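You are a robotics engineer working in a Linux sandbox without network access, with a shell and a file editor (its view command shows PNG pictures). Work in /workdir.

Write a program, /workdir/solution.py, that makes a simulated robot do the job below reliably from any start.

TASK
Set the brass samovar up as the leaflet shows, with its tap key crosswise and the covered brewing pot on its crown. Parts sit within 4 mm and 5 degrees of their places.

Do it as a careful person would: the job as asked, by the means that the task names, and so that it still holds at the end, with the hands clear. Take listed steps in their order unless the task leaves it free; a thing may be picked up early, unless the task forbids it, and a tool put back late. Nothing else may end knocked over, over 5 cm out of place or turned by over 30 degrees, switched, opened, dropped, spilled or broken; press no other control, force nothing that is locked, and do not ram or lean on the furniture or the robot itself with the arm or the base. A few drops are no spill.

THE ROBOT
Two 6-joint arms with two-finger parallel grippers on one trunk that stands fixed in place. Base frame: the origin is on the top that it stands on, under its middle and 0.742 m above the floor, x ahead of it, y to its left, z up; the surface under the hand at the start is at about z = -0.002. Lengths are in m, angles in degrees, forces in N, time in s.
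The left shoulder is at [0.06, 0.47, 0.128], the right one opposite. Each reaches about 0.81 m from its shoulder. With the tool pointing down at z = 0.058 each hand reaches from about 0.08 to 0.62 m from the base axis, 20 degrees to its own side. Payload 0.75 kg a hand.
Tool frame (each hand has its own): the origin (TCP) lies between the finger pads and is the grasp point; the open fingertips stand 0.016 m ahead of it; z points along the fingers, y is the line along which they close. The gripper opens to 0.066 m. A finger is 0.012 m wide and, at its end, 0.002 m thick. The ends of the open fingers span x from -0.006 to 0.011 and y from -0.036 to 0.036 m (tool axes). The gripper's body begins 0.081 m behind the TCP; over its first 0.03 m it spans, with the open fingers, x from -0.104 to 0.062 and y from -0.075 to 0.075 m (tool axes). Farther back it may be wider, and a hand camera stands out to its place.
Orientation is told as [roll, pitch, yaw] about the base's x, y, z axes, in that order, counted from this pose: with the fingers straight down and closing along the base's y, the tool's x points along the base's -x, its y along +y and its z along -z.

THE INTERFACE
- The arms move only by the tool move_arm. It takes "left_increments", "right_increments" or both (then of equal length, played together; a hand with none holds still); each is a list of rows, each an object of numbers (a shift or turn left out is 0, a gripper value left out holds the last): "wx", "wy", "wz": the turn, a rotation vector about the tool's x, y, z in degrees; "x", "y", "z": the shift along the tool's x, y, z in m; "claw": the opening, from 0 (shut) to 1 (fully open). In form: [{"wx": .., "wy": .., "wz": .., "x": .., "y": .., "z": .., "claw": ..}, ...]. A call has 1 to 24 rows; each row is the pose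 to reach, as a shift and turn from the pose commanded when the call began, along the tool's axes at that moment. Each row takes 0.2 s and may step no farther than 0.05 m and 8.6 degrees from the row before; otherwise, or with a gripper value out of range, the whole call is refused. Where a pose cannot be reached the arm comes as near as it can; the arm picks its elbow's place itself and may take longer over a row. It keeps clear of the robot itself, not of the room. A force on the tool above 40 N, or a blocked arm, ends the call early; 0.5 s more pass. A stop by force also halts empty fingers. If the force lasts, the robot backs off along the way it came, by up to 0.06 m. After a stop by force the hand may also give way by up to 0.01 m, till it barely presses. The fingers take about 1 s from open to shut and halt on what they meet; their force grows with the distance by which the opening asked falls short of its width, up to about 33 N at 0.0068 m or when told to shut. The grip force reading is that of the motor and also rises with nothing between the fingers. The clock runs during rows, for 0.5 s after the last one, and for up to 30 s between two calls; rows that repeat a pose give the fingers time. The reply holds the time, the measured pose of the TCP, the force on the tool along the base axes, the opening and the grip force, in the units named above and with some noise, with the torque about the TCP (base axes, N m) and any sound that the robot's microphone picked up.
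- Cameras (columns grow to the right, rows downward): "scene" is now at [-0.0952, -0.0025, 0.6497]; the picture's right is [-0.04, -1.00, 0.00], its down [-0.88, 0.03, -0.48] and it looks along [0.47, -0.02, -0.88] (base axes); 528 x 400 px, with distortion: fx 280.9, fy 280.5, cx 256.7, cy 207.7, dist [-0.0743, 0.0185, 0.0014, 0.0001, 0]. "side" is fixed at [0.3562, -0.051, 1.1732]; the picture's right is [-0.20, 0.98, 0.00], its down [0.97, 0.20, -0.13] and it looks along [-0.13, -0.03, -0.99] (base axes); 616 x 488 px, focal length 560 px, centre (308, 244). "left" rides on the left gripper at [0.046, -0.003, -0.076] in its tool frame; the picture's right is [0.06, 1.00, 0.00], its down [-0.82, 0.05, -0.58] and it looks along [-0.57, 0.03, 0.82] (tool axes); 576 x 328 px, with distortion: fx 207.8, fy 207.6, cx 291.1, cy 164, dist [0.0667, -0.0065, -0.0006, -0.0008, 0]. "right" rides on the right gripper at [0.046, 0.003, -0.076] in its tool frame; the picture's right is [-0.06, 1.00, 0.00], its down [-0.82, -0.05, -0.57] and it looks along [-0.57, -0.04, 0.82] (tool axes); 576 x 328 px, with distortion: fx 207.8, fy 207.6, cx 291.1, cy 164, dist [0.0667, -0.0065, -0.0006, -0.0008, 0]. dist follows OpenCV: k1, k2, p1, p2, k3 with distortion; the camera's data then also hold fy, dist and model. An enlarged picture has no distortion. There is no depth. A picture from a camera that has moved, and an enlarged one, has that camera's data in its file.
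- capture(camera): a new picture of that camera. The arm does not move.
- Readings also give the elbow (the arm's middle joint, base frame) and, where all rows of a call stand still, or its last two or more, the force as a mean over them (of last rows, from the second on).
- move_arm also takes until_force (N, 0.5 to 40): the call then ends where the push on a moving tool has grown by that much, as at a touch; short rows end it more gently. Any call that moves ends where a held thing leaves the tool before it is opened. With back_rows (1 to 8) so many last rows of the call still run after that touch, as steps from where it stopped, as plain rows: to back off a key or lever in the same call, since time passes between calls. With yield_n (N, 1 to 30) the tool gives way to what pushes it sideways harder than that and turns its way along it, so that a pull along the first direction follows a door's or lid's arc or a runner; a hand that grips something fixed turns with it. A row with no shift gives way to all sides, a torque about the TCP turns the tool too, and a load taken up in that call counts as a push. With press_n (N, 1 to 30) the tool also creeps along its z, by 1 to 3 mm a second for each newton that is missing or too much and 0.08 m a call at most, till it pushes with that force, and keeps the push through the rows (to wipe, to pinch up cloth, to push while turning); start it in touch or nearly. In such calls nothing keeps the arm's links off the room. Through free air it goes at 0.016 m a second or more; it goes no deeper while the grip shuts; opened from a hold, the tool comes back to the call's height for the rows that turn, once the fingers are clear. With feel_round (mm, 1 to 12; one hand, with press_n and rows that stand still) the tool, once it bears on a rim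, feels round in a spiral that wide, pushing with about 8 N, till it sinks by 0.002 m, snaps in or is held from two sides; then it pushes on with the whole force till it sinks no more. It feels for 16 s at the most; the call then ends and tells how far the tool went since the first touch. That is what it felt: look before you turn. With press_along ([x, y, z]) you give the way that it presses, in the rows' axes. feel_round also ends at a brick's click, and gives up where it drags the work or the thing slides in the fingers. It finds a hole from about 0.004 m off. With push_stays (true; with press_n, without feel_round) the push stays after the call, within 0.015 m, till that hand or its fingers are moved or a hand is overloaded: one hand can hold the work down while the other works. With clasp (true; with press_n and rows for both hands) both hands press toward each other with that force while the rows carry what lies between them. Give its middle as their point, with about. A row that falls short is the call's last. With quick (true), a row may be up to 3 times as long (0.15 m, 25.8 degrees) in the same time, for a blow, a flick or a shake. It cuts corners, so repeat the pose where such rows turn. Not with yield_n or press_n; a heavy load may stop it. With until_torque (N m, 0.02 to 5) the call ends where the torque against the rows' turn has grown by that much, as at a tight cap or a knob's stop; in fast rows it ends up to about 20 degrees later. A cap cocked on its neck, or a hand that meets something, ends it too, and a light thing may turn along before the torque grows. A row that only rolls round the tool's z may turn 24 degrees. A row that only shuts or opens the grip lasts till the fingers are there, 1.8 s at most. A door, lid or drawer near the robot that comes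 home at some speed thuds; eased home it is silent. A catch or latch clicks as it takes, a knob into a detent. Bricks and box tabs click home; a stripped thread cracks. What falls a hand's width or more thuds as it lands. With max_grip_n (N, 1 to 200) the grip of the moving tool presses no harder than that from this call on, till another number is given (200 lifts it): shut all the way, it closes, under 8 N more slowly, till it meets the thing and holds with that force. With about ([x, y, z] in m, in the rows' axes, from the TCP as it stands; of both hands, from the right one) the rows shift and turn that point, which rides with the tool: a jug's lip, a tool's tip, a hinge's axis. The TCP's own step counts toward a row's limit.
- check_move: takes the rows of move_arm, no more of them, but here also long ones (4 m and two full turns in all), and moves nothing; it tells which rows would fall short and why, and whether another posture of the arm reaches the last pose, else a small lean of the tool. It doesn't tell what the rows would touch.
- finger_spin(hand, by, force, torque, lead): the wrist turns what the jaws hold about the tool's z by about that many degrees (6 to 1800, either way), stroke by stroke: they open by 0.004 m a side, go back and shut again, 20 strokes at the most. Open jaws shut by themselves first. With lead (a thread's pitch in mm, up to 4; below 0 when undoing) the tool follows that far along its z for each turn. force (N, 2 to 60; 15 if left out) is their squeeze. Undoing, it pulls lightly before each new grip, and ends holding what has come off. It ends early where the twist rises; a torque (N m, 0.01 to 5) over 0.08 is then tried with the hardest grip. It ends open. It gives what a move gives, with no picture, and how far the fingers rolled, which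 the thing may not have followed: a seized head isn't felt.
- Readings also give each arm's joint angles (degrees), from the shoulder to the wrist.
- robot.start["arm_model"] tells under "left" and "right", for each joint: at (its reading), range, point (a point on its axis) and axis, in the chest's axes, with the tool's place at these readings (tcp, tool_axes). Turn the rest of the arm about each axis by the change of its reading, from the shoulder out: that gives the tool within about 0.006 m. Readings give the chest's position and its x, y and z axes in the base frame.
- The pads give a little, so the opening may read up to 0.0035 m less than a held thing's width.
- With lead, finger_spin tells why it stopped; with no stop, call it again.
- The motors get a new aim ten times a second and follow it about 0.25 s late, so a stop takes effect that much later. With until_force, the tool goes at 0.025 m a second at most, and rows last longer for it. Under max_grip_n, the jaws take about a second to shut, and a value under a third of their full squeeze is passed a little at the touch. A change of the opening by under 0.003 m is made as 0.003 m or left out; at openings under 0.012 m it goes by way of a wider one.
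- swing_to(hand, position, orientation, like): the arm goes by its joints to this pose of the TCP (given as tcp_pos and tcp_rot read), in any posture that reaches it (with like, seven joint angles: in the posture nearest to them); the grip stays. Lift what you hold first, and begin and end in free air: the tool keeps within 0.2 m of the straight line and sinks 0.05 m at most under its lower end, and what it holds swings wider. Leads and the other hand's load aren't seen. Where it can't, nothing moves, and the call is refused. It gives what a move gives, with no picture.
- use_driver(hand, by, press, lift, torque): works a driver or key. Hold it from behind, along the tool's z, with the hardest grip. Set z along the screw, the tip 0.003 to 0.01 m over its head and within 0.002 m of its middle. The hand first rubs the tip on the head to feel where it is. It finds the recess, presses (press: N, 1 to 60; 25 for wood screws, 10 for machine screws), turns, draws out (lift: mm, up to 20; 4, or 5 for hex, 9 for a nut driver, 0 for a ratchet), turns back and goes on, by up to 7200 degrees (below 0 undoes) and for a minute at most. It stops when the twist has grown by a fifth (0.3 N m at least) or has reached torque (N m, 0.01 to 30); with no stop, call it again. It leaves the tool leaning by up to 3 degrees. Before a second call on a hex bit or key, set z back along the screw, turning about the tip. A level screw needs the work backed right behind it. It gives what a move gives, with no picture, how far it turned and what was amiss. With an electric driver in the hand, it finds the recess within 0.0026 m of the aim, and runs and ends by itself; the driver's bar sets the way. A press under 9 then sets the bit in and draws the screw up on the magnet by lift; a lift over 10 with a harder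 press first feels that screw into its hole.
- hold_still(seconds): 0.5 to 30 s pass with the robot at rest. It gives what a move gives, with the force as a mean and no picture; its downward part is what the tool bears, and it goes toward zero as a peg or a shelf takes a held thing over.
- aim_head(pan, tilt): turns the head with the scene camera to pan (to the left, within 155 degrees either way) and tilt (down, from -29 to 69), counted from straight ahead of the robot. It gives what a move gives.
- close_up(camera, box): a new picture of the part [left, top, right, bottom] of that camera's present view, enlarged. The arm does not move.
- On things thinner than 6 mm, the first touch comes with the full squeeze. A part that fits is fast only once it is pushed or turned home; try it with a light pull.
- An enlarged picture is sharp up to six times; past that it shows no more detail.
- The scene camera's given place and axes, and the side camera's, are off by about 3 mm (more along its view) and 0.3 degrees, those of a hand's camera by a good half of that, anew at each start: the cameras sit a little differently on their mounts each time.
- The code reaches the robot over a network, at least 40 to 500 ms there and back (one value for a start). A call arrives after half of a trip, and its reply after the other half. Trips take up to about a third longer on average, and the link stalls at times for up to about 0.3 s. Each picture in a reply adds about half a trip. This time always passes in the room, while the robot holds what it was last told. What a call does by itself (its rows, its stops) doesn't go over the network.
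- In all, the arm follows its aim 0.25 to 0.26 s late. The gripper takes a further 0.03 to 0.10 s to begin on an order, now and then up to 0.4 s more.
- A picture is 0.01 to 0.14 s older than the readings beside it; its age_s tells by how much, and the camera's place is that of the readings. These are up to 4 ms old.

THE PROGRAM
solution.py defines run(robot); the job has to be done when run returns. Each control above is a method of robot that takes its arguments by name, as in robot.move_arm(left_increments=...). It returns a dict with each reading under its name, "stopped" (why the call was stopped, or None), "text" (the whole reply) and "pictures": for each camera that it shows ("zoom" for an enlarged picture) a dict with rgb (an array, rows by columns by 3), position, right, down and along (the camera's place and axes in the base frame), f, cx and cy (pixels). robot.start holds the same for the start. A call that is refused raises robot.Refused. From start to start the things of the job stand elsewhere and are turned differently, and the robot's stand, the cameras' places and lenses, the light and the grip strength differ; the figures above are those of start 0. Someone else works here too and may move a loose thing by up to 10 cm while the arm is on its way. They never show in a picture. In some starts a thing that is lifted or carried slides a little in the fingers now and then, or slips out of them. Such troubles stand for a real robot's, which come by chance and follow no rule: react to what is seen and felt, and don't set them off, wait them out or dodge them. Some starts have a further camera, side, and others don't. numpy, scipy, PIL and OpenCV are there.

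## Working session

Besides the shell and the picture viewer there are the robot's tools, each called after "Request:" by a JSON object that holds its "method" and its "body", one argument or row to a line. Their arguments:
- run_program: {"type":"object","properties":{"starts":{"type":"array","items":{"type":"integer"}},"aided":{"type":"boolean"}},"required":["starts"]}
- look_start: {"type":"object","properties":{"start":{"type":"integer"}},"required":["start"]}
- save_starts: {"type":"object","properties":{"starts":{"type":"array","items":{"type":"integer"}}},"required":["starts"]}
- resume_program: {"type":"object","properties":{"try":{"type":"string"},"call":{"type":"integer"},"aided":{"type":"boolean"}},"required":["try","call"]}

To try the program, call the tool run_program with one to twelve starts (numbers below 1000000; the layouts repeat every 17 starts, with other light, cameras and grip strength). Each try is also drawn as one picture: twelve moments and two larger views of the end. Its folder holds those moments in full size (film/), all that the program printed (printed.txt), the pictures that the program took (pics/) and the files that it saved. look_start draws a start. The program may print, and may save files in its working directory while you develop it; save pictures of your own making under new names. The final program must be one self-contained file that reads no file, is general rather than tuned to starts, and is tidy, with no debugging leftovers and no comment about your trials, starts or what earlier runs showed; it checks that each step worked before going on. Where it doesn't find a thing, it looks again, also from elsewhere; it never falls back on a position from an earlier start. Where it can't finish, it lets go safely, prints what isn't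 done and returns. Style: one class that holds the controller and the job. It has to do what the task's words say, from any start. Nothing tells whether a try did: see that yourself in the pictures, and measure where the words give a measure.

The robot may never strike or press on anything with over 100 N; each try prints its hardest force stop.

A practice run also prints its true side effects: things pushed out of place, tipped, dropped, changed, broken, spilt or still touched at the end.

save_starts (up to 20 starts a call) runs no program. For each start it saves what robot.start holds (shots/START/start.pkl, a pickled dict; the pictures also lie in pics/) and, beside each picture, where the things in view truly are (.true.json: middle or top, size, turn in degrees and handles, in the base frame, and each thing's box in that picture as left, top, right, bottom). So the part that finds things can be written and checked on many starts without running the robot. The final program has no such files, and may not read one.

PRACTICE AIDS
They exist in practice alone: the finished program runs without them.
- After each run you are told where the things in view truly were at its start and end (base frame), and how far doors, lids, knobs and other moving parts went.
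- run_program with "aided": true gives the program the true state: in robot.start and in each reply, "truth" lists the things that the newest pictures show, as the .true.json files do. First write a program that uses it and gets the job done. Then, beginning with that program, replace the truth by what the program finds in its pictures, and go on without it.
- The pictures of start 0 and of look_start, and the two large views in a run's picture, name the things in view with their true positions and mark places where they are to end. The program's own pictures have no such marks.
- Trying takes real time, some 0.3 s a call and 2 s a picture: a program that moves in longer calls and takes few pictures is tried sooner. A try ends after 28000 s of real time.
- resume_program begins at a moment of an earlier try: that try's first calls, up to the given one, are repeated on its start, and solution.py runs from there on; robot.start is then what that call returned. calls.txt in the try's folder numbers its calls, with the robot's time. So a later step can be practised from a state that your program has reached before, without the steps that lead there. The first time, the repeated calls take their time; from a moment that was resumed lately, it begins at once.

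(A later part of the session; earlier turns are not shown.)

```bash
cd /workdir && cat src/h_work.py
```

```text
    # ------------------------------------------------------------ planning

    def lifted(self, name, T, poses):
        """Where the tool goes from those poses to free the part that is at T: up, or back and up if it lies."""
        if T[2, 2] < 0.7:
            return raised(backed(poses, 0.04), 0.012)
        return raised(poses, HOVER + PARTS[name].entry * MM * (np.linalg.norm(gap(T, self.seat(name))[:3]) < 0.04))

    def efforts(self, name, T, turning):
        """What it takes to be at the part's grasps, behind them and above them, when it is at T.

        The costs go by the part's further turn about its axis (if turning), the hand, and the grasp's heading and tilt.
        """
        options, count = grasps(name, round(self.size(), 2)), len(HEADINGS)
        poses, costs = grasp_poses(name, T, self.size()), np.full((count, len(HANDS), *options.costs.shape), np.inf)
        poses = np.array([poses, backed(poses, 0.03), backed(poses, STAND_OFF), self.lifted(name, T, poses)])
        for h, (hand, arm) in enumerate(self.arms.items()):
            postures = joints_for(arm, poses)
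            strains = np.where(np.ptp(postures, axis=0).max(-1) < 50 * DEG, strain(arm, postures).sum(0) / 2, np.inf)
            room = self.room(hand, without=(name,))

            @lru_cache(None)
            def effort(i, j, opening):
                total = strains[i, j]
                for q in postures[:, i, j]:
                    total += crowding(self.clearance(hand, q, opening, room)) / 2 if total < np.inf else 0
                return total

            for step, (i, j) in product(range(count if turning else 1), np.argwhere(np.isfinite(options.costs))):
                costs[step, h, i, j] = options.costs[i, j] + effort((i + step) % count, j, options.openings[i, j])
        return costs

    def plan(self, name, aside):
        """Chooses the hand and the grasp, and where the part goes next: to its seat or to a spot, and with what turn.

        If no one grasp serves both here and at the seat, the part is first put where it can be grasped anew.
        """
        part, holder = PARTS[name], self.holders[name]
        seat = self.efforts(name, self.seat(name), turning=True)
        seat[:, :, grasps(name, round(self.size(), 2)).by_stem] = np.inf
        right = np.arange(len(HEADINGS)) % (len(HEADINGS) // part.turns) == 0
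        if holder in HANDS:
            here = np.full(seat.shape[1:], np.inf)
            here[(HANDS.index(holder), *self.present_grasp(name))] = 0
        else:
            here = self.efforts(name, self.where(name), turning=False)[0] + self.misgivings[name]

        def best_way(spot, there):
            onward = np.minimum((there + seat[right].min(0)).min((1, 2, 3)) + 3, np.inf if spot is None else 100)
            costs = here + there + np.where(right & (spot is None), 0, onward)[:, None, None, None]
            step, hand, *grasp = np.unravel_index(costs.argmin(), costs.shape)
            return costs.min(), HANDS[hand], tuple(grasp), spot, HEADINGS[step]

        ways = [best_way(None, seat + (np.inf if aside else 0))]
        spots = self.free_spots(name)
        while min(way[0] for way in ways) > here.min() + 14 + 0.3 * len(ways) and (spot := next(spots, None)) is not None:
            ways.append(best_way(spot, self.efforts(name, spot, turning=spot[2, 2] > 0.99)))
        cost, *way = min(ways, key=lambda way: way[0])
        self.note("plan", name, cost, way)
        if cost == np.inf:
            raise RuntimeError(f"no hand can move the {name}")
        return way

    def present_grasp(self, name):
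        """The grasp that is most like the way in which the part now lies in the fingers."""
        options, T = grasps(name, round(self.size(), 2)), inverse(self.where(name)) @ self.where(self.holders[name])
        unlike = (((options.poses - T) * [1, 1, 1, 30]) ** 2).sum((2, 3))
        return np.unravel_index(np.where(np.isfinite(options.costs), unlike, np.inf).argmin(), unlike.shape)

    def bare_places(self, name):
        """Yields points about which the table or a board is seen to be bare and level, the roomiest first."""
        radius = SHAPES[name].radius * MM + 0.02
        places = square(np.array([0.28, 0, self.table()]), 0.36, 25)
        places = places[abs(places[:, 0] - 0.28) < 0.2]
        things = np.vstack([corners_of(*screen) for screen in self.screens((), [name])])
        room = KDTree(things[things[:, 2] < 0.25, :2]).query(places[:, :2])[0]
        disc = square(np.zeros(3), radius, 15)
        disc = disc[np.linalg.norm(disc, axis=1) <= radius]
        while room.max() > radius:
            place = places[room.argmax()]
            self.turn_head(place)
            cameras = [camera for camera, view in self.lenses.items()
                       if len(unscreened(self.posed(view, camera), place + disc, view.screens)) == len(disc)]
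            bare = False
            for camera in sorted(cameras, key=CAMERAS.index)[:1]:
                view = self.picture(camera, place + 1.5 * disc)
                bare, wooden = surface(view, project(view, place + disc))
                if bare:
                    yield place + wooden * BOARD * Z
            room[np.linalg.norm(places - place, axis=1) < (0.12 if bare else 0.04)] = 0

    def free_spots(self, name):
        """Yields poses in which the part can be put down: upright, and on its side too unless it stands upright now."""
        tilt = PARTS[name].lies * DEG
        lying = self.holders[name] in HANDS or self.where(name)[2, 2] < 0.7
        turns = [np.eye(3)] + [about(2, yaw) @ turn(X * tilt) for yaw in HEADINGS[::3] if lying and tilt]
        for place in self.bare_places(name):
            yield from (resting(name, R, place, self.size()) for R in turns)

    # ------------------------------------------------------------ handling

    def holds(self, hand, name):
        widths = np.array(PARTS[name].grips)[:, 1] * self.size()
        return ((self.opening(hand) > 0.75 * widths - 2.5) & (self.opening(hand) < 1.15 * widths + 4)).any()

    def watch(self, hand, name, errors, enough=2):
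        """Sees that the hand still has the part, and how it lies in the fingers. Gives whether it shows."""
        near = np.linalg.norm(self.where(name)[:3, 3] - self.seat(name)[:3, 3]) < 0.12
        below = [thing for thing in dict.fromkeys((PARTS[name].on, "samovar")) if near]
        if not self.holds(hand, name):
            raise RuntimeError(f"the {name} has left the fingers")
        for wider in (errors, spread(10, 25)):
            self.widen(name, wider)
            shown, missed = self.look(name, *below, first=hand, enough=enough)
            if len(shown) >= max(len(missed), 1):
                return True
        return False

    def sight(self, hand, name):
        """Makes sure that the hand's own camera shows the part where the hand is about to take it."""
        before = self.middle(name)
        if self.observe(self.close_up(hand, name), name, widely=True) <= 0:
            self.check(name)
            self.widen(hand + " arm", JOINT_ERRORS / 2)
            if self.observe(self.close_up(hand, name), name, widely=True) <= 0:
                raise RuntimeError(f"the {hand} hand's camera does not show the {name}")
        if np.linalg.norm(self.middle(name) - before) > 0.015:
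            raise RuntimeError(f"the {name} is no longer where it was")

    def pick(self, hand, name, grasp):
        def aim(back):
            return backed(grasp_poses(name, self.where(name), self.size())[grasp], back)

        self.misgivings[name][HANDS.index(hand), grasp[0], max(grasp[1] - 1, 0):grasp[1] + 2] += 2
        self.travel(hand, aim(STAND_OFF), watched=["samovar", name])
        self.sight(hand, name)
        self.ways_out[hand] = aim(STAND_OFF)
        self.grip(hand, grasps(name, round(self.size(), 2)).openings[grasp])
        self.glide(hand, aim(0.03))
        self.sight(hand, name)
        self.trim(hand, aim(0.03), 0.0015)
        above = 0.005 * (self.where(name)[2, 2] < 0.7)
        self.glide(hand, raised(aim(0), above), pace=0.006)
        self.trim(hand, raised(aim(0), above), 0.0015)
        if above:
            self.glide(hand, aim(0), pace=0.002)
        if np.linalg.norm(gap(aim(0), self.where(hand))[:3]) > 0.006:
            raise RuntimeError(f"the {hand} hand does not get to the {name}")
        self.grip(hand, 0)
        self.note("gripped", name, hand, aim(0))
        if not self.holds(hand, name):
            raise RuntimeError(f"the {hand} hand has missed the {name}")
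        self.suppose(name, self.where(name), spread(2, 3), holder=hand)
        self.ways_out[hand] = self.lifted(name, self.where(name), self.where(hand))
        self.misgivings[name][:] = 0
        self.glide(hand, self.ways_out[hand], pace=0.008)
        del self.ways_out[hand]
        self.watch(hand, name, spread(1, 2))

    def lower(self, hand, depth):
        """Lowers the hand till something bears it: lightly at that depth, more firmly before. Gives the way lost."""
        start, asked, lost = self.where(hand)[2, 3], 0.0, 0.0
        while lost < (0.002 if asked - lost > depth - 0.002 else PRESS) and asked < depth + 2 * PRESS:
            step = float(np.clip(depth + 0.003 - asked, 0.003, 0.013))
            self.glide(hand, raised(self.where(hand), -step), pace=0.003)
            asked += step
            lost = asked - (start - self.where(hand)[2, 3])
            self.note("lower", asked, asked - lost, depth)
        return lost

    def put(self, hand, name, spot, turn_by):
        """Puts the part down with that turn, on the spot or else on its seat, and lets go of it."""
        entry = PARTS[name].entry * self.size() * MM if spot is None else 0.01
        bearers = list(dict.fromkeys(("samovar", PARTS[name].on))) if spot is None else []

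        def goal():
            return (self.seat(name) if spot is None else spot) @ pose(about(2, turn_by))

        def aim(height):
            return raised(goal(), height) @ inverse(self.where(name)) @ self.where(hand)

        def see(errors, enough=2):
            for thing in bearers[:1]:
                self.check(thing)
            if not self.watch(hand, name, errors, enough) and spot is None:
                raise RuntimeError(f"the {name} does not show in the {hand} hand")

        self.travel(hand, aim(entry + HOVER), watched=["samovar"])
        see(spread(1.5, 3), enough=3)
        if np.linalg.norm(gap(goal(), self.where(name))[3:]) > 15 * DEG:
            raise RuntimeError(f"the {name} has turned in the fingers")
        self.ways_out[hand] = aim(entry + HOVER)
        self.glide(hand, aim(entry + 0.016))
        see(spread(0.5, 1))
        self.glide(hand, aim(entry + 0.005), pace=0.004)
        see(spread(0.3, 0.5))
        self.trim(hand, aim(entry + 0.004), 0.0009)
        self.note("entry", name, gap(self.where(name), goal()))
        lost = self.lower(hand, (self.where(name) - goal())[2, 3])
        self.jostled(*bearers)
        self.note("down", name, gap(self.where(name), goal()))
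        see(spread(1.5, 3))
        error = gap(goal(), self.where(name))
        self.note("seen", name, -error)
        if spot is None and (abs(error[2]) > 0.003 or np.hypot(*error[3:5]) > 5 * DEG):
            raise RuntimeError(f"the {name} does not go down to its seat")
        if lost > 0.005:
            self.glide(hand, raised(self.where(hand), lost - 0.003), past_friction=False)
        self.suppose(name, self.where(name), spread(2.5, 3), holder="samovar" if spot is None else None)
        self.ways_out[hand] = backed(self.where(hand), STAND_OFF)
        self.get_clear()
        self.jostled(*bearers)
        self.look(name, *reversed(bearers), first=hand, enough=2)
        self.note("released", name, gap(self.where(name), goal()))

    def jostled(self, *names):
        for name in names:
            self.widen(name, spread(0.6, 0.5, upright=name == "samovar"))

    def get_clear(self):
        """Notes what the hands have lost, and takes them out of the work the way they came, the empty ones open."""
        for hand in HANDS:
            if name := self.held(hand):
                self.grip(hand, 0)
                if not self.holds(hand, name):
                    self.lose(name)
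            if hand in self.ways_out:
                way_out = self.ways_out.pop(hand)
                if not self.held(hand):
                    self.grip(hand, min(self.opening(hand) + 19, OPEN))
                self.glide(hand, way_out, pace=0.008)

    # ------------------------------------------------------------ the whole

    def sits(self, name):
        """Whether the part was seen in its place. The demand eases towards the task's own as it is seated again and again."""
        if self.holders.get(name) != "samovar" or PARTS[name].on not in self.anchors:
            return False
        if np.diag(self.covariance)[SLOTS[name]][:3].min() > (2 * MM) ** 2:
            return False
        length, turn_by = self.misfit(name, self.seat(name))
        ease = np.clip((self.seatings[name] - 2) / 2, 0, 1)
        return length < np.interp(ease, (0, 1), (PARTS[name].slack, 3.6)) * MM and turn_by < (3 + 1.5 * ease) * DEG

    def review(self):
        """Looks at the parts on the samovar in their order. Gives the first part that does not sit in its place."""
        for name in PARTS:
            if self.holders.get(name) == "samovar":
                self.confirm(name, enough=2)
            if not self.sits(name):
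                return name
            self.seatings[name] = 4
        return None

    def step(self, stuck):
        """Moves one part onward, or aside if it is in the way or its hand is stuck. Gives whether there was any."""
        held = next(filter(None, map(self.held, HANDS)), None)
        self.locate("samovar")
        self.park(*[hand for hand in HANDS if not self.held(hand)])
        due = self.review()
        if due is None:
            return False
        later = list(PARTS)[list(PARTS).index(due):]
        name = held or [due, *[part for part in later if due != "key" and self.holders.get(part) == "samovar"]][-1]
        for thing in THINGS[1:]:
            if not self.holders.get(thing):
                self.locate(thing, needed=thing == name)
        hand, grasp, spot, turn_by = self.plan(name, aside=name != due or bool(held and stuck))
        if not held:
            self.pick(hand, name, grasp)
        self.put(hand, name, spot, turn_by)
        self.seatings[name] = self.seatings[name] + 1 if spot is None else 0
        return True

    def forget(self):
        """Doubts what is known of the arms and of the things on the table, so that all of it is found anew."""
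        for hand in HANDS:
            self.widen(hand + " arm", JOINT_ERRORS / 2)
        for name in [name for name in self.anchors if not self.holders[name]]:
            self.lose(name)

    def finish(self):
        """Puts down what a hand still holds, and takes both hands away from the work."""
        self.get_clear()
        for name in filter(None, map(self.held, HANDS)):
            hand, _, spot, turn_by = self.plan(name, aside=True)
            self.put(hand, name, spot, turn_by)
        self.park(*HANDS)

    def run(self):
        self.calibrate()
        setbacks = 0
        for _ in range(60):
            try:
                self.get_clear()
                if setbacks > 11 or not self.step(stuck=setbacks > 2):
                    break
                setbacks = 0
            except (RuntimeError, self.robot.Refused) as setback:
                print(f"Setback: {setback}.")
                setbacks += 1
                if setbacks % 4 == 0:
                    self.forget()
        for _ in range(3):
            try:
                self.finish()
                break
            except (RuntimeError, self.robot.Refused) as setback:
                print(f"The hands are not clear: {setback}.")
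        undone = [name for name in PARTS if not self.sits(name)]
        print(f"Not in place: {', '.join(undone)}." if undone else "The samovar is set up.")
```

```bash
cd /workdir && cat dev_base.py dev1.py noside.py ed.py lg.sh st.py rep.py; ls runs 2>/dev/null | tail -30; ls
```

```text
cv2.setNumThreads(1)
import pickle, time, traceback, builtins
NAMES={'brass charcoal samovar':'samovar','brass tap key':'key','samovar ring lid':'lid','samovar crown':'crown','small brewing pot':'pot','brewing pot cover':'cover','samovar leaflet':'leaflet','samovar lid board':'lidboard','teapot board':'potboard'}
np.set_printoptions(precision=1,suppress=True,linewidth=200)
LOG=open('log.txt','w',buffering=1)
def log(*a): builtins.print(*a,file=LOG)
def print(*a): builtins.print(*a); log('##',*a)
U=np.r_[[MM]*3,[DEG]*3]
MID={'samovar':(0,-22,113),'key':(0,0,29),'lid':(0,0,18.5),'crown':(0,0,21),'pot':(0,0,33),'cover':(0,0,15),'leaflet':(0,96.5,131)}
class Dev(SamovarJob):
    def __init__(s,robot):
        s.truth={}; s.moves=[]; s.cmd={}; s.calls=0; s.views=[]
        super().__init__(robot)
        s.cmd={h:tool_pose(s.arms[h],s.q[h]) for h in HANDS}
    def take_in(s,reply):
        s.calls+=1
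        for t in reply.get('truth') or []:
            n=NAMES.get(t['name'],t['name']); s.truth[n]=dict(t,call=s.calls)
        return super().take_in(reply)
    def stamp(s): return f"[{s.calls-1} t={s.reading['clock']:.0f}]"
    def move(s,hand,rows,**k):
        r=rows[-1]; q0=s.q[hand]
        s.cmd[hand]=s.cmd[hand]@pose(turn(np.array([r.get(a,0) for a in('wx','wy','wz')])*DEG),[r.get(a,0) for a in 'xyz'])
        try: super().move(hand,rows,**k)
        finally:
            s.moves.append(dict(hand=hand,n=len(rows),q0=q0,q=s.q[hand],cmd=joints_for(s.arms[hand],s.cmd[hand]),slack=s.arms[hand].slack.copy(),held=s.held(hand),clock=s.reading['clock'],force=s.reading[hand+'_contact_force'],stopped=s.reading['stopped'],call=s.calls-1))
            extra=[l for l in s.reading['text'].split('\n') if 'sound' in l.lower() or 'hear' in l.lower() or 'micro' in l.lower()]
            if extra: log('  SOUND',s.stamp(),extra)
    def terr(s,name,age=1):
        t=s.truth.get(name)
        if not t or t['call']<s.calls-age or name not in s.anchors or name not in MID: return ''
        T=s.where(name); c=carry(T,np.array(MID[name])*s.size(name)*MM)
        return f"err={(c-t['centre'])/MM} yaw={wrap(heading(T[:3,0])/DEG-t['yaw'],360 if name in('pot','samovar') else 180):.0f} tilt={angle(T[:3,2],Z)/DEG:.0f}/{t['tilt']}"
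    def picture(s,camera,points):
        v=super().picture(camera,points); v.drawn=[]; v.fits=[]
        s.views.append(dict(call=s.calls-1,camera=camera,drawn=v.drawn,fits=v.fits,f=v.f,c=v.c,size=v.size,cast=v.cast,q=dict(s.q),jpg=cv2.imencode('.jpg',v.rgb[...,::-1],[1,93])[1])); return v
    def note(s,kind,*a):
        if kind=='fit':
            view,name,found=a[:3]
            if len(a)>3: log(f"     see {name:8s}{view.camera:6s} {s.stamp()} m={found.match:.2f} n={found.lines} chi={found.odd:.0f} d={found.surprise/np.r_[U,.01]} {s.terr(name)}")
            else:
                if name not in s.missing and (found.match<.6 or found.odd>40): log(f"    MISS {name:8s}{view.camera:6s} {s.stamp()} m={found.match:.2f} n={found.lines} chi={found.odd:.0f} d={found.surprise/np.r_[U,.01]} {s.terr(name)}")
                if hasattr(view,'drawn') and found.lines: view.drawn.append((name,found.match,shown_lines(view,SHAPES[name],found.T,found.size)[1].astype(np.float16)))
                if hasattr(view,'drawn'): view.fits.append(dict(name=name,prior=s.where(name),size=s.size(name),T=view.T,found=found.T,match=found.match,screens=[(next((k for k,f in SHAPES.items() if f is form),None) or form.opening,T,z) for form,T,z in view.screens]))
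        elif kind=='plan':
            name,cost,(hand,g,spot,tb)=a; log(f"PLAN {name} {s.stamp()} cost={cost:.1f} {hand} heading={HEADINGS[g[0]]/DEG:.0f} tilt={TILTS[g[1]]/DEG:.0f} spot={None if spot is None else spot[:3,3]/MM} turn={tb/DEG:.0f}")
        elif kind=='gripped':
            name,hand,T=a; log(f"  gripped {name} {s.stamp()} width={s.reading[hand+'_grip_width']/MM:.1f} force={s.reading[hand+'_finger_force']} off={gap(s.where(hand),T)/U}")
        elif kind=='examined': log(f"   examined {a[0]} {a[1]} {s.stamp()} {a[2]/MM}",' '.join(f'{m:.2f}' for m in a[3]))
        elif kind=='found':
            T=s.where(a[0]); log(f"FOUND {a[0]} {s.stamp()} at {carry(T,np.array(MID.get(a[0],(0,0,0)))*s.size(a[0])*MM)/MM} yaw={heading(T[:3,0])/DEG:.0f} tilt={angle(T[:3,2],Z)/DEG:.0f} size={s.size():.3f} {s.terr(a[0],99)}")
        elif kind=='lower': log(f"     lower {s.stamp()} asked,went,depth={np.array(a)/MM}")
        elif kind in('entry','down','seen','released'): log(f"  {kind} {a[0]} {s.stamp()} {a[1]/U} size={s.size():.3f}")
        else: log(kind,s.stamp(),*a)
    def plan(s,name,aside):
        s.states=getattr(s,'states',[])+[dict(call=s.calls-1,name=name,aside=aside,**deepcopy({k:getattr(s,k) for k in('q','arms','anchors','holders','ways_out','mounts','casts','misgivings','seatings','missing','state')}),widths={h:s.reading[h+'_grip_width'] for h in HANDS})]
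        return super().plan(name,aside)
    def dump(s):
        pics=s.views
        pickle.dump(dict(moves=s.moves,pics=pics,states=getattr(s,"states",[])),open('log.pkl','wb'))
    def report(s):
        for n in PARTS:
            if n in s.anchors: l,a=s.misfit(n,s.place(n)); log(f'final {n} {l/MM:.1f}mm {a/DEG:.1f}deg',gap(inverse(s.where("samovar"))@s.where(n),pose(None,np.array(PARTS[n].seat)*s.size()*MM))/U)
_hs=hand_shape
def hand_shape(o):
    f=_hs(o); f.opening=int(o); return f
def run(robot):
    j=Dev(robot)
    try: j.run()
    except Exception: log(traceback.format_exc()); print('crash')
    j.report(); log('cpu',round(time.process_time()),'pics',len(j.views)); j.dump()
_run=run
def run(robot):
    robot.start['pictures'].pop('side',None); _run(robot)
_ti=Dev.take_in
def _take(s,reply):
    (reply.get('pictures') or {}).pop('side',None); return _ti(s,reply)
Dev.take_in=_take
def sub(f,*pairs):
    s=open(f).read()
    for a,b in zip(pairs[::2],pairs[1::2]):
        if isinstance(a,tuple): i=s.index(a[0]); k=s.index(a[1],i) if a[1] else len(s); s=s[:i]+b+s[k:]
        else: assert s.count(a)==1,(f,a,s.count(a)); s=s.replace(a,b)
    open(f,'w').write(s)
grep -v '     see\|   examined\|     lower\|     trim\|     scanned\|^FOUND.*t=[0-9]\{1,2\}\]\|MISS.*m=0.[4-9].*chi=[0-9] \|^  down\|^  seen' runs/${1/_/_start}/log.txt | cut -c1-${2:-150}
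from t13 import *
def load(run): return pickle.load(open(f"runs/{run.replace('_','_start')}/log.pkl",'rb'))
def at(d,call,st=0):
    s=[s for s in d['states'] if s['call']>=call][0]; j=SamovarJob(Fake(st))
    for k,v in s.items():
        if k not in('call','name','aside','widths'): setattr(j,k,deepcopy(v))
    for h in HANDS: j.reading[h+'_grip_width']=s['widths'][h]
    return j
from lib import *
def views_of(run,name=None,lo=0,hi=1e9):
    d=pickle.load(open(f"runs/{run.replace('_','_start')}/log.pkl",'rb'))
    for p in d['pics']:
        fs=[f for f in p['fits'] if f['name']==name]
        if not fs or not lo<=p['call']<=hi: continue
        f=fs[-1]; rgb=cv2.imdecode(p['jpg'],1)[...,::-1].copy()
        v=SimpleNamespace(T=f['T'],f=p['f'],c=p['c'],size=p['size'],cast=p['cast'],rgb=rgb,maps={},mask=None,camera=p['camera'],call=p['call'],log=np.log(cv2.GaussianBlur(rgb.astype(np.float32),(0,0),.8)+20),
            screens=[(SHAPES[k] if isinstance(k,str) else hand_shape(k),T,z) for k,T,z in f['screens']])
        yield v,f
012_start8
012_start9
013_start0
013_start1
013_start6
013_start7
014_start1
014_start3
014_start6
014_start7
015_start13
015_start6
015_start7
015_start8
016_start11
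016_start13
016_start17
016_start5
017_start10
017_start11
017_start12
017_start2
017_start4
017_start9
018_start14
018_start15
018_start16
018_start18
018_start20
018_start28
P.pkl
aided1.py
aided_base.py
cal.pkl
dev1.py
dev_base.py
devlib.py
e1.py
ed.py
exp1.py
exp2.py
exp3.py
exp4.py
exp5.py
exp6.py
exp7.py
exp8.py
lg.sh
lib.py
log.txt
mk.sh
mont.py
mv.py
noside.py
parm.py
pics
rect.py
refine.py
rep.py
runs
shots
show.py
solution.py
src
st.py
start0
t1.py
t10.py
t11.py
t12.py
t13.py
t14.py
t15.py
t16.py
t17.py
t17b.py
t18.py
t19.py
t2.py
t20.py
t21.py
t22.py
t23.py
t24.py
t25.py
t26.py
t27.py
t28.py
t29.py
t3.py
t4.py
t5.py
t6.py
t7.py
t8.py
t9.py
tmp
```

```bash
cd /workdir && sh lg.sh 018_16 170 | head -250
```

```text
PLAN key [37 t=11] cost=5.0 left heading=270 tilt=-20 spot=None turn=0
  gripped key [48 t=161] width=27.0 force=25.2 off=[-0.5 -0.5 -1.2 -0.1  0.1 -0.4]
  entry key [71 t=202] [ 0.1 -0.4 24.   0.3 -0.4  0.2] size=0.938
  released key [81 t=215] [-2.1  0.7 -1.   1.6  2.7  0.3] size=0.938
PLAN lid [95 t=229] cost=4.9 left heading=30 tilt=-20 spot=None turn=180
  gripped lid [110 t=266] width=50.8 force=25.6 off=[ 1.7 -0.9  0.3 -0.  -0.3 -0. ]
  entry lid [131 t=297] [-0.4  0.8 37.8  0.2  0.4 -0.1] size=0.937
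  released lid [142 t=312] [ 0.5  0.4 -0.4 -0.1  0.1  0.2] size=0.937
PLAN crown [156 t=326] cost=4.8 right heading=315 tilt=40 spot=None turn=225
  gripped crown [167 t=360] width=50.5 force=25.1 off=[ 0.9 -0.6 -0.7  0.2  0.1  0.1]
  entry crown [187 t=390] [ 0.1  0.5 20.5  0.4  0.4 -0.3] size=0.938
  released crown [198 t=403] [ 0.1 -0.  -0.   0.  -0.  -0.4] size=0.938
PLAN pot [213 t=413] cost=4.0 right heading=180 tilt=40 spot=None turn=0
  gripped pot [224 t=443] width=46.7 force=24.4 off=[ 2.2 -0.7  1.5 -0.  -0.7  0.2]
  entry pot [247 t=478] [-0.2  0.3 11.1 -0.1  0.2  0.2] size=0.937
  released pot [255 t=487] [ 0.2  1.1  0.4 -0.  -0.1 -0.3] size=0.937
PLAN cover [271 t=498] cost=10.1 left heading=345 tilt=-40 spot=None turn=270
    MISS cover   left   [277 t=525] m=0.01 n=207 chi=0 d=[-0.1  0.1 -0.1  0.1 -0.  -0.   0. ] err=[ 34.5 -45.4  -0.6] yaw=73 tilt=0/0
    MISS cover   scene  [278 t=525] m=0.04 n=215 chi=0 d=[-0.   0.  -0.   0.  -0.3  0.  -0.5] err=[ 34.5 -45.4  -0.6] yaw=73 tilt=0/0
    MISS cover   left   [279 t=525] m=0.01 n=207 chi=0 d=[-0.3 -0.  -0.1 -0.1  0.  -0.  -0.1] err=[ 34.5 -45.4  -0.6] yaw=73 tilt=0/0
    MISS cover   right  [280 t=525] m=0.05 n=200 chi=0 d=[ 0.1  0.2  0.1  1.  -0.1 -0.1 -0.5] err=[ 34.5 -45.4  -0.6] yaw=73 tilt=0/0
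## Setback: the cover is no longer where it was.
FOUND cover [297 t=545] at [122.7  61.6   7.5] yaw=99 tilt=0 size=0.937 err=[-3.3 -0.4 -0.5] yaw=29 tilt=0/0
PLAN cover [298 t=545] cost=8.7 left heading=315 tilt=-40 spot=None turn=300
  gripped cover [310 t=592] width=12.5 force=24.8 off=[-0.7 -1.5  0.7 -0.2  0.1  0.2]
  entry cover [330 t=625] [ 0.1 -0.4 12.   0.1  0.1 -0.1] size=0.937
  released cover [339 t=642] [ 0.1 -0.3 -0.1 -0.2  0.1 -0. ] size=0.937
MOVED [350 t=655] crown left 0.5761334300041199 0.7227727770805359 [  1.7  -7.9  -3.4   0.2   0.6 -17.6]
PLAN cover [357 t=655] cost=17.8 right heading=75 tilt=-40 spot=[ 250.  -240.     2.2] turn=60
  gripped cover [368 t=690] width=12.8 force=25.0 off=[-0.5  1.4  0.9  0.4 -0.1  0. ]
  entry cover [391 t=729] [ 0.2  0.7 14.   0.1 -0.2  0. ] size=0.937
  released cover [399 t=739] [ 5.7  3.2 -0.8 -0.2  0.1 -0.3] size=0.936
PLAN pot [414 t=751] cost=10.5 left heading=210 tilt=-30 spot=[128.6 180.   -6.8] turn=75
  gripped pot [425 t=785] width=47.0 force=24.8 off=[-0.  -1.   0.6 -0.1 -0.3 -0.4]
  entry pot [441 t=809] [-0.2  0.5 14.9 -0.  -0.1  0. ] size=0.936
  released pot [449 t=819] [-0.1  0.3  0.3 -0.1  0.1 -0.1] size=0.936
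PLAN pot [464 t=829] cost=3.8 left heading=210 tilt=-30 spot=None turn=0
  gripped pot [474 t=857] width=47.0 force=25.1 off=[-0.7  0.7  0.9 -0.2  0.  -0.2]
  entry pot [493 t=891] [-0.7  0.7 10.1  0.2  0.1 -0. ] size=0.936
  released pot [501 t=902] [-0.8  0.5  0.3  0.1  0.2 -0. ] size=0.936
MOVED [511 t=915] crown left 0.6449031829833984 0.7714758515357971 [  2.2 -11.1  -4.4  -0.6   1.   -8.8]
PLAN pot [515 t=915] cost=10.5 left heading=105 tilt=50 spot=[128.6 180.   -6.9] turn=90
  gripped pot [526 t=947] width=45.5 force=25.1 off=[ 0.2 -0.1  1.3  0.1 -0.4 -0.2]
  entry pot [542 t=974] [-0.2  0.4 13.3  0.   0.1 -0.1] size=0.936
  released pot [550 t=984] [-0.4 -0.   0.1 -0.   0.2  0.1] size=0.936
PLAN pot [565 t=995] cost=3.8 left heading=105 tilt=50 spot=None turn=0
  gripped pot [576 t=1026] width=45.5 force=24.4 off=[-0.9  0.   1.6 -0.   0.8 -0. ]
  entry pot [597 t=1060] [ 0.9 -0.3 10.8 -0.1 -0.1 -0.1] size=0.936
  released pot [605 t=1069] [ 0.  -0.3  0.8 -0.3 -0.2 -0.4] size=0.936
MOVED [614 t=1081] crown left 0.6402655839920044 0.7445144057273865 [ 1.5 -8.3 -3.9  1.3  0.9 39.1]
PLAN cover [621 t=1081] cost=7.5 right heading=75 tilt=-40 spot=None turn=300
  gripped cover [632 t=1114] width=12.8 force=25.0 off=[ 2.3 -0.7  1.3 -0.6 -0.4  0.1]
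  entry cover [655 t=1155] [-0.2 -0.1 11.1 -0.1 -0.1  0.4] size=0.936
  released cover [664 t=1167] [-1.2 -0.2 -0.  -0.   0.7 -0.6] size=0.936
## The samovar is set up.
final key 0.7mm 0.2deg [ 0.6  0.3 -0.2 -0.1 -0.2  0. ]
final lid 0.2mm 0.2deg [   0.2    0.1    0.     0.1   -0.3 -179.9]
final crown 1.0mm 1.0deg [   0.9   -0.1   -0.4   -0.1   -1.2 -127.2]
final pot 1.3mm 0.5deg [ 0.8 -1.1  0.1  0.2 -0.  -0.5]
final cover 2.6mm 0.2deg [  1.4  -2.2   0.   -0.   -0.2 -60.5]
cpu 422 pics 424
```

```bash
cd /workdir && grep -A1 -h MOVED runs/01[5-8]*/log.txt | grep -v '^--' | cut -c1-190
```

```text
MOVED [326 t=589] crown left 0.574700653553009 0.6839593648910522 [ 1.4 -8.6 -3.7  1.3  1.  -4.3]
     see crown   left   [326 t=589] m=0.68 n=102 chi=4 d=[ 1.4 -8.6 -3.7  1.3  1.  -4.3 -1.6] err=[ -0.9 -13.5  -4.3] yaw=-41 tilt=1/0
MOVED [438 t=757] crown scene 0.9232387542724609 0.9278110861778259 [-1.  15.3  4.  -1.2 -0.8 -9.2]
     see crown   scene  [438 t=757] m=0.93 n=313 chi=4 d=[-1.  15.3  4.  -1.2 -0.8 -9.2  0.2] err=[-2.1 -0.7 -0.9] yaw=-42 tilt=0/0
MOVED [106 t=251] key left 0.5020546317100525 0.8723451495170593 [  0.4  -3.8 -21.6  -0.5  23.   -3.1]
     see key     left   [106 t=251] m=0.87 n=199 chi=2 d=[  0.4  -3.8 -21.6  -0.5  23.   -3.1  -0.1] err=[-0.2  2.5 18.6] yaw=1 tilt=78/61
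MOVED [141 t=318] key scene 0.7457262873649597 0.8468804359436035 [-0.4  0.4 -0.6 12.1  7.6  3.6]
     see key     scene  [141 t=318] m=0.85 n=146 chi=6 d=[-0.4  0.4 -0.6 12.1  7.6  3.6 -0.7] err=[-1.1  2.   0.3] yaw=2 tilt=92/99
MOVED [147 t=334] key left 0.6145541071891785 0.7450525164604187 [-0.5 -0.1  1.2 12.1 -8.8  1.5]
     see key     left   [147 t=334] m=0.75 n=138 chi=2 d=[-0.5 -0.1  1.2 12.1 -8.8  1.5 -0. ] err=[ 0.9 -2.6 -3. ] yaw=-0 tilt=113/113
MOVED [350 t=655] crown left 0.5761334300041199 0.7227727770805359 [  1.7  -7.9  -3.4   0.2   0.6 -17.6]
     see crown   left   [350 t=655] m=0.72 n=101 chi=1 d=[  1.7  -7.9  -3.4   0.2   0.6 -17.6  -0.3] err=[ 0.3 -4.4 -4.3] yaw=-3 tilt=1/0
MOVED [511 t=915] crown left 0.6449031829833984 0.7714758515357971 [  2.2 -11.1  -4.4  -0.6   1.   -8.8]
     see crown   left   [511 t=915] m=0.77 n=101 chi=1 d=[  2.2 -11.1  -4.4  -0.6   1.   -8.8   0.2] err=[-0.  -4.  -4.3] yaw=-6 tilt=1/0
MOVED [614 t=1081] crown left 0.6402655839920044 0.7445144057273865 [ 1.5 -8.3 -3.9  1.3  0.9 39.1]
     see crown   left   [614 t=1081] m=0.74 n=106 chi=2 d=[ 1.5 -8.3 -3.9  1.3  0.9 39.1 -0.4] err=[ 0.1 -4.5 -4.7] yaw=-1 tilt=2/0
MOVED [246 t=452] crown left 0.6029300689697266 0.7282194495201111 [ 1.9 -7.  -4.9 -0.4  0.9 -0. ]
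     see crown   left   [246 t=452] m=0.73 n=109 chi=1 d=[ 1.9 -7.  -4.9 -0.4  0.9 -0.  -0.3] err=[-2.8 -5.8 -4.1] yaw=36 tilt=1/0
MOVED [356 t=623] crown right 0.6155437231063843 0.7280867695808411 [ 1.6  8.1 -1.2  0.1  0.   0. ]
     see crown   right  [356 t=623] m=0.73 n=99 chi=1 d=[ 1.6  8.1 -1.2  0.1  0.   0.  -0.4] err=[-3.3  6.8 -2.9] yaw=32 tilt=0/0
MOVED [112 t=255] key scene 0.7431491613388062 0.9056834578514099 [ 4.9  3.5 -8.   3.1 -2.6  1. ]
     see key     scene  [112 t=255] m=0.91 n=120 chi=1 d=[ 4.9  3.5 -8.   3.1 -2.6  1.  -0.2] err=[ 1.9  2.  -0.6] yaw=-0 tilt=0/0
MOVED [291 t=500] crown left 0.601319432258606 0.7812259197235107 [ 3.1 -8.1 -2.5  2.   1.4 -5.7]
     see crown   left   [291 t=500] m=0.78 n=94 chi=2 d=[ 3.1 -8.1 -2.5  2.   1.4 -5.7 -0.7] err=[ 2.2 -7.5 -4.1] yaw=65 tilt=2/0
MOVED [438 t=724] crown left 0.722758412361145 0.8328656554222107 [ 2.4 -8.2 -2.9  0.8  0.4  7.4]
     see crown   left   [438 t=724] m=0.83 n=104 chi=1 d=[ 2.4 -8.2 -2.9  0.8  0.4  7.4 -0.4] err=[ 1.5 -5.2 -3.5] yaw=70 tilt=2/0
```

```bash
cd /workdir && grep -n 'see crown' runs/018_start16/log.txt | cut -c1-170 | tail -40
```

```text
234:     see crown   scene  [170 t=362] m=0.81 n=253 chi=1 d=[ 0.5  0.1  0.5 -0.6  0.1 -4.6 -0.1] err=[-0.1  0.8  0.3] yaw=-3 tilt=1/1
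238:     see crown   right  [176 t=374] m=0.91 n=241 chi=1 d=[ 0.5  1.3  0.4  0.2  0.2 -6.7 -0.1] err=[-1.6  2.4  1. ] yaw=-4 tilt=0/1
240:     see crown   scene  [177 t=374] m=0.81 n=353 chi=1 d=[ 0.7  0.4 -0.7  0.1  0.3 -0.1 -0.1] err=[-0.8  2.7  0.6] yaw=-4 tilt=1/1
242:     see crown   left   [178 t=374] m=0.83 n=226 chi=3 d=[-0.   0.1 -0.1  0.7  0.3 -2.7 -0.8] err=[-0.8  2.6  0.4] yaw=-4 tilt=1/1
244:     see crown   right  [181 t=380] m=0.90 n=242 chi=3 d=[ -0.8  -0.5  -0.5  -0.2  -0.2 -10.2   0.3] err=[-0.8  3.4 -0.1] yaw=-3 tilt=1/0
246:     see crown   scene  [182 t=380] m=0.84 n=319 chi=2 d=[-0.6 -0.4  0.2 -0.3  0.4 -5.  -0. ] err=[-1.1  3.2  0. ] yaw=-3 tilt=1/0
248:     see crown   right  [185 t=385] m=0.88 n=242 chi=0 d=[  0.1  -0.   -0.1  -0.   -0.1 -10.1  -0. ] err=[-1.   2.6  0.3] yaw=-4 tilt=1/1
250:     see crown   scene  [186 t=385] m=0.86 n=319 chi=0 d=[  0.1  -0.2   0.   -0.2   0.2 -11.8   0. ] err=[-0.9  2.5  0.3] yaw=-4 tilt=1/1
258:     see crown   right  [192 t=394] m=0.88 n=244 chi=0 d=[-0.1 -0.3 -0.   0.   0.1 -9.   0. ] err=[-0.7  2.5 -0.3] yaw=-3 tilt=1/1
260:     see crown   scene  [193 t=394] m=0.85 n=297 chi=1 d=[-0.1  0.5 -0.1  0.3  0.2 -7.4 -0.2] err=[-0.7  2.8 -0.4] yaw=-4 tilt=1/1
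262:     see crown   right  [197 t=403] m=0.88 n=344 chi=0 d=[ 0.7  0.  -0.4 -0.8 -0.4  5.9 -0. ] err=[-1.2  3.1 -0.2] yaw=-2 tilt=0/0
264:     see crown   scene  [198 t=403] m=0.88 n=336 chi=0 d=[-0.1  0.  -0.  -0.   0.   0.8 -0.1] err=[-1.3  3.1 -0.3] yaw=-3 tilt=0/0
272:     see crown   scene  [207 t=413] m=0.92 n=303 chi=0 d=[-0.3 -0.4 -1.1 -0.   0.1  4.8  0.1] err=[-1.3  3.1 -0.3] yaw=-3 tilt=0/0
273:     see crown   right  [208 t=413] m=0.79 n=300 chi=2 d=[ 1.6  2.8  2.2  0.4 -0.2  1.1 -0.3] err=[-1.3  3.2 -0.2] yaw=-3 tilt=0/0
292:     see crown   scene  [234 t=457] m=0.56 n=119 chi=1 d=[ 0.4  0.3 -0.3 -0.2 -0.3  0.  -1.1] err=[-1.5  3.2  0.1] yaw=-3 tilt=0/0
295:     see crown   left   [235 t=457] m=0.73 n=300 chi=1 d=[-0.2  0.4  0.1  0.1 -0.1 -2.9 -0.5] err=[-1.6  3.2 -0. ] yaw=-3 tilt=0/0
327:     see crown   right  [264 t=498] m=0.70 n=183 chi=4 d=[ 3.1  1.9  0.1  0.6 -0.1 -1.5 -0.8] err=[-1.3  3.3 -0.1] yaw=-3 tilt=1/0
328:     see crown   left   [265 t=498] m=0.63 n=175 chi=12 d=[-0.8 -1.1  0.  -1.8  0.9 -0.  -1.5] err=[-1.7  2.9 -0.3] yaw=-3 tilt=0/0
349:     see crown   right  [290 t=545] m=0.67 n=158 chi=3 d=[ 0.2  0.4 -0.   0.5 -0.2 -3.9 -1.1] err=[-1.5  2.7 -0.4] yaw=-3 tilt=0/0
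351:     see crown   left   [291 t=545] m=0.57 n=155 chi=9 d=[-0.1 -1.2 -0.3 -1.1  0.9 -2.6 -1.4] err=[-1.4  2.5 -0.5] yaw=-2 tilt=1/0
426:     see crown   right  [349 t=655] m=0.65 n=157 chi=4 d=[ 0.4  0.6 -0.1  0.5 -0.4 -4.  -1. ] err=[-1.7  2.7 -0.7] yaw=-2 tilt=1/0
428:     see crown   left   [350 t=655] m=0.72 n=101 chi=1 d=[  1.7  -7.9  -3.4   0.2   0.6 -17.6  -0.3] err=[ 0.3 -4.4 -4.3] yaw=-3 tilt=1/0
471:     see crown   right  [409 t=751] m=0.66 n=117 chi=7 d=[-1.2  6.5  6.5 -2.1 -0.6 -0.4 -1.1] err=[-1.8  1.5 -0.4] yaw=-3 tilt=2/0
472:     see crown   left   [410 t=751] m=0.72 n=110 chi=3 d=[ 1.4 -5.1 -2.1 -0.2 -0.1 -0.5 -0.6] err=[-1.1 -0.7 -1.4] yaw=-4 tilt=2/0
485:     see crown   right  [428 t=787] m=0.77 n=287 chi=5 d=[ 0.5  2.1  0.3  0.3 -0.4  0.4 -0.7] err=[-1.8  1.2 -0.6] yaw=-3 tilt=2/0
512:     see crown   scene  [458 t=829] m=0.91 n=306 chi=6 d=[-0.4  1.5 -1.   1.   0.2  5.3 -0.1] err=[-2.1  2.6 -0.6] yaw=-3 tilt=1/0
513:     see crown   right  [459 t=829] m=0.80 n=299 chi=8 d=[ 0.4  1.3  0.1  1.2 -0.5 -9.5 -0.4] err=[-2.1  2.7 -0.6] yaw=-5 tilt=1/0
532:     see crown   right  [483 t=871] m=0.79 n=260 chi=3 d=[ 0.5  2.  -0.4  0.8 -0.3 -4.5 -1.1] err=[-2.1  2.8 -0.6] yaw=-5 tilt=1/0
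541:     see crown   right  [488 t=878] m=0.78 n=217 chi=4 d=[ 0.5  1.9 -0.2  0.8 -0.3  3.6 -0.9] err=[-2.1  2.9 -0.6] yaw=-5 tilt=1/0
548:     see crown   right  [492 t=885] m=0.76 n=204 chi=3 d=[ 0.5  1.8 -0.4  0.6 -0.2  3.5 -0.8] err=[-2.1  2.9 -0.6] yaw=-5 tilt=1/0
559:     see crown   right  [497 t=893] m=0.75 n=162 chi=5 d=[ 0.4  1.3 -0.7  0.8 -0.6  9.4 -1.2] err=[-2.2  2.9 -1.1] yaw=-5 tilt=0/0
573:     see crown   right  [510 t=915] m=0.64 n=161 chi=4 d=[  0.4   1.4   0.4   1.3   0.2 -10.2  -0.8] err=[-2.   3.1 -0.8] yaw=-5 tilt=0/0
575:     see crown   left   [511 t=915] m=0.77 n=101 chi=1 d=[  2.2 -11.1  -4.4  -0.6   1.   -8.8   0.2] err=[-0.  -4.  -4.3] yaw=-6 tilt=1/0
612:     see crown   scene  [559 t=995] m=0.90 n=304 chi=3 d=[-2.2  5.9  0.8  0.3 -0.3 18.7  0.1] err=[-3.   2.2 -4.1] yaw=-5 tilt=1/0
613:     see crown   right  [560 t=995] m=0.81 n=263 chi=6 d=[ 1.5  2.   3.2  0.6 -1.   5.5 -0.4] err=[-2.1  3.1 -0.6] yaw=-3 tilt=0/0
634:     see crown   right  [587 t=1042] m=0.79 n=263 chi=3 d=[ 0.6  1.8 -0.5  0.2 -0.4 -5.6 -1. ] err=[-2.1  3.1 -0.6] yaw=-4 tilt=0/0
665:     see crown   left   [614 t=1081] m=0.74 n=106 chi=2 d=[ 1.5 -8.3 -3.9  1.3  0.9 39.1 -0.4] err=[ 0.1 -4.5 -4.7] yaw=-1 tilt=2/0
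666:     see crown   right  [615 t=1081] m=0.69 n=137 chi=12 d=[-0.1 13.6  2.   1.6 -1.6 -0.8 -0. ] err=[-1.5  4.8 -1.7] yaw=3 tilt=1/0
732:     see crown   right  [674 t=1182] m=0.67 n=165 chi=3 d=[ 0.4  0.6  0.4  0.5 -0.2  0.3 -0.9] err=[-1.4  2.7 -1.1] yaw=5 tilt=1/0
733:     see crown   left   [675 t=1182] m=0.70 n=136 chi=6 d=[-0.2 -1.7 -0.5 -0.   0.1 13.5 -1.2] err=[-1.6  2.2 -1.1] yaw=5 tilt=1/0
```

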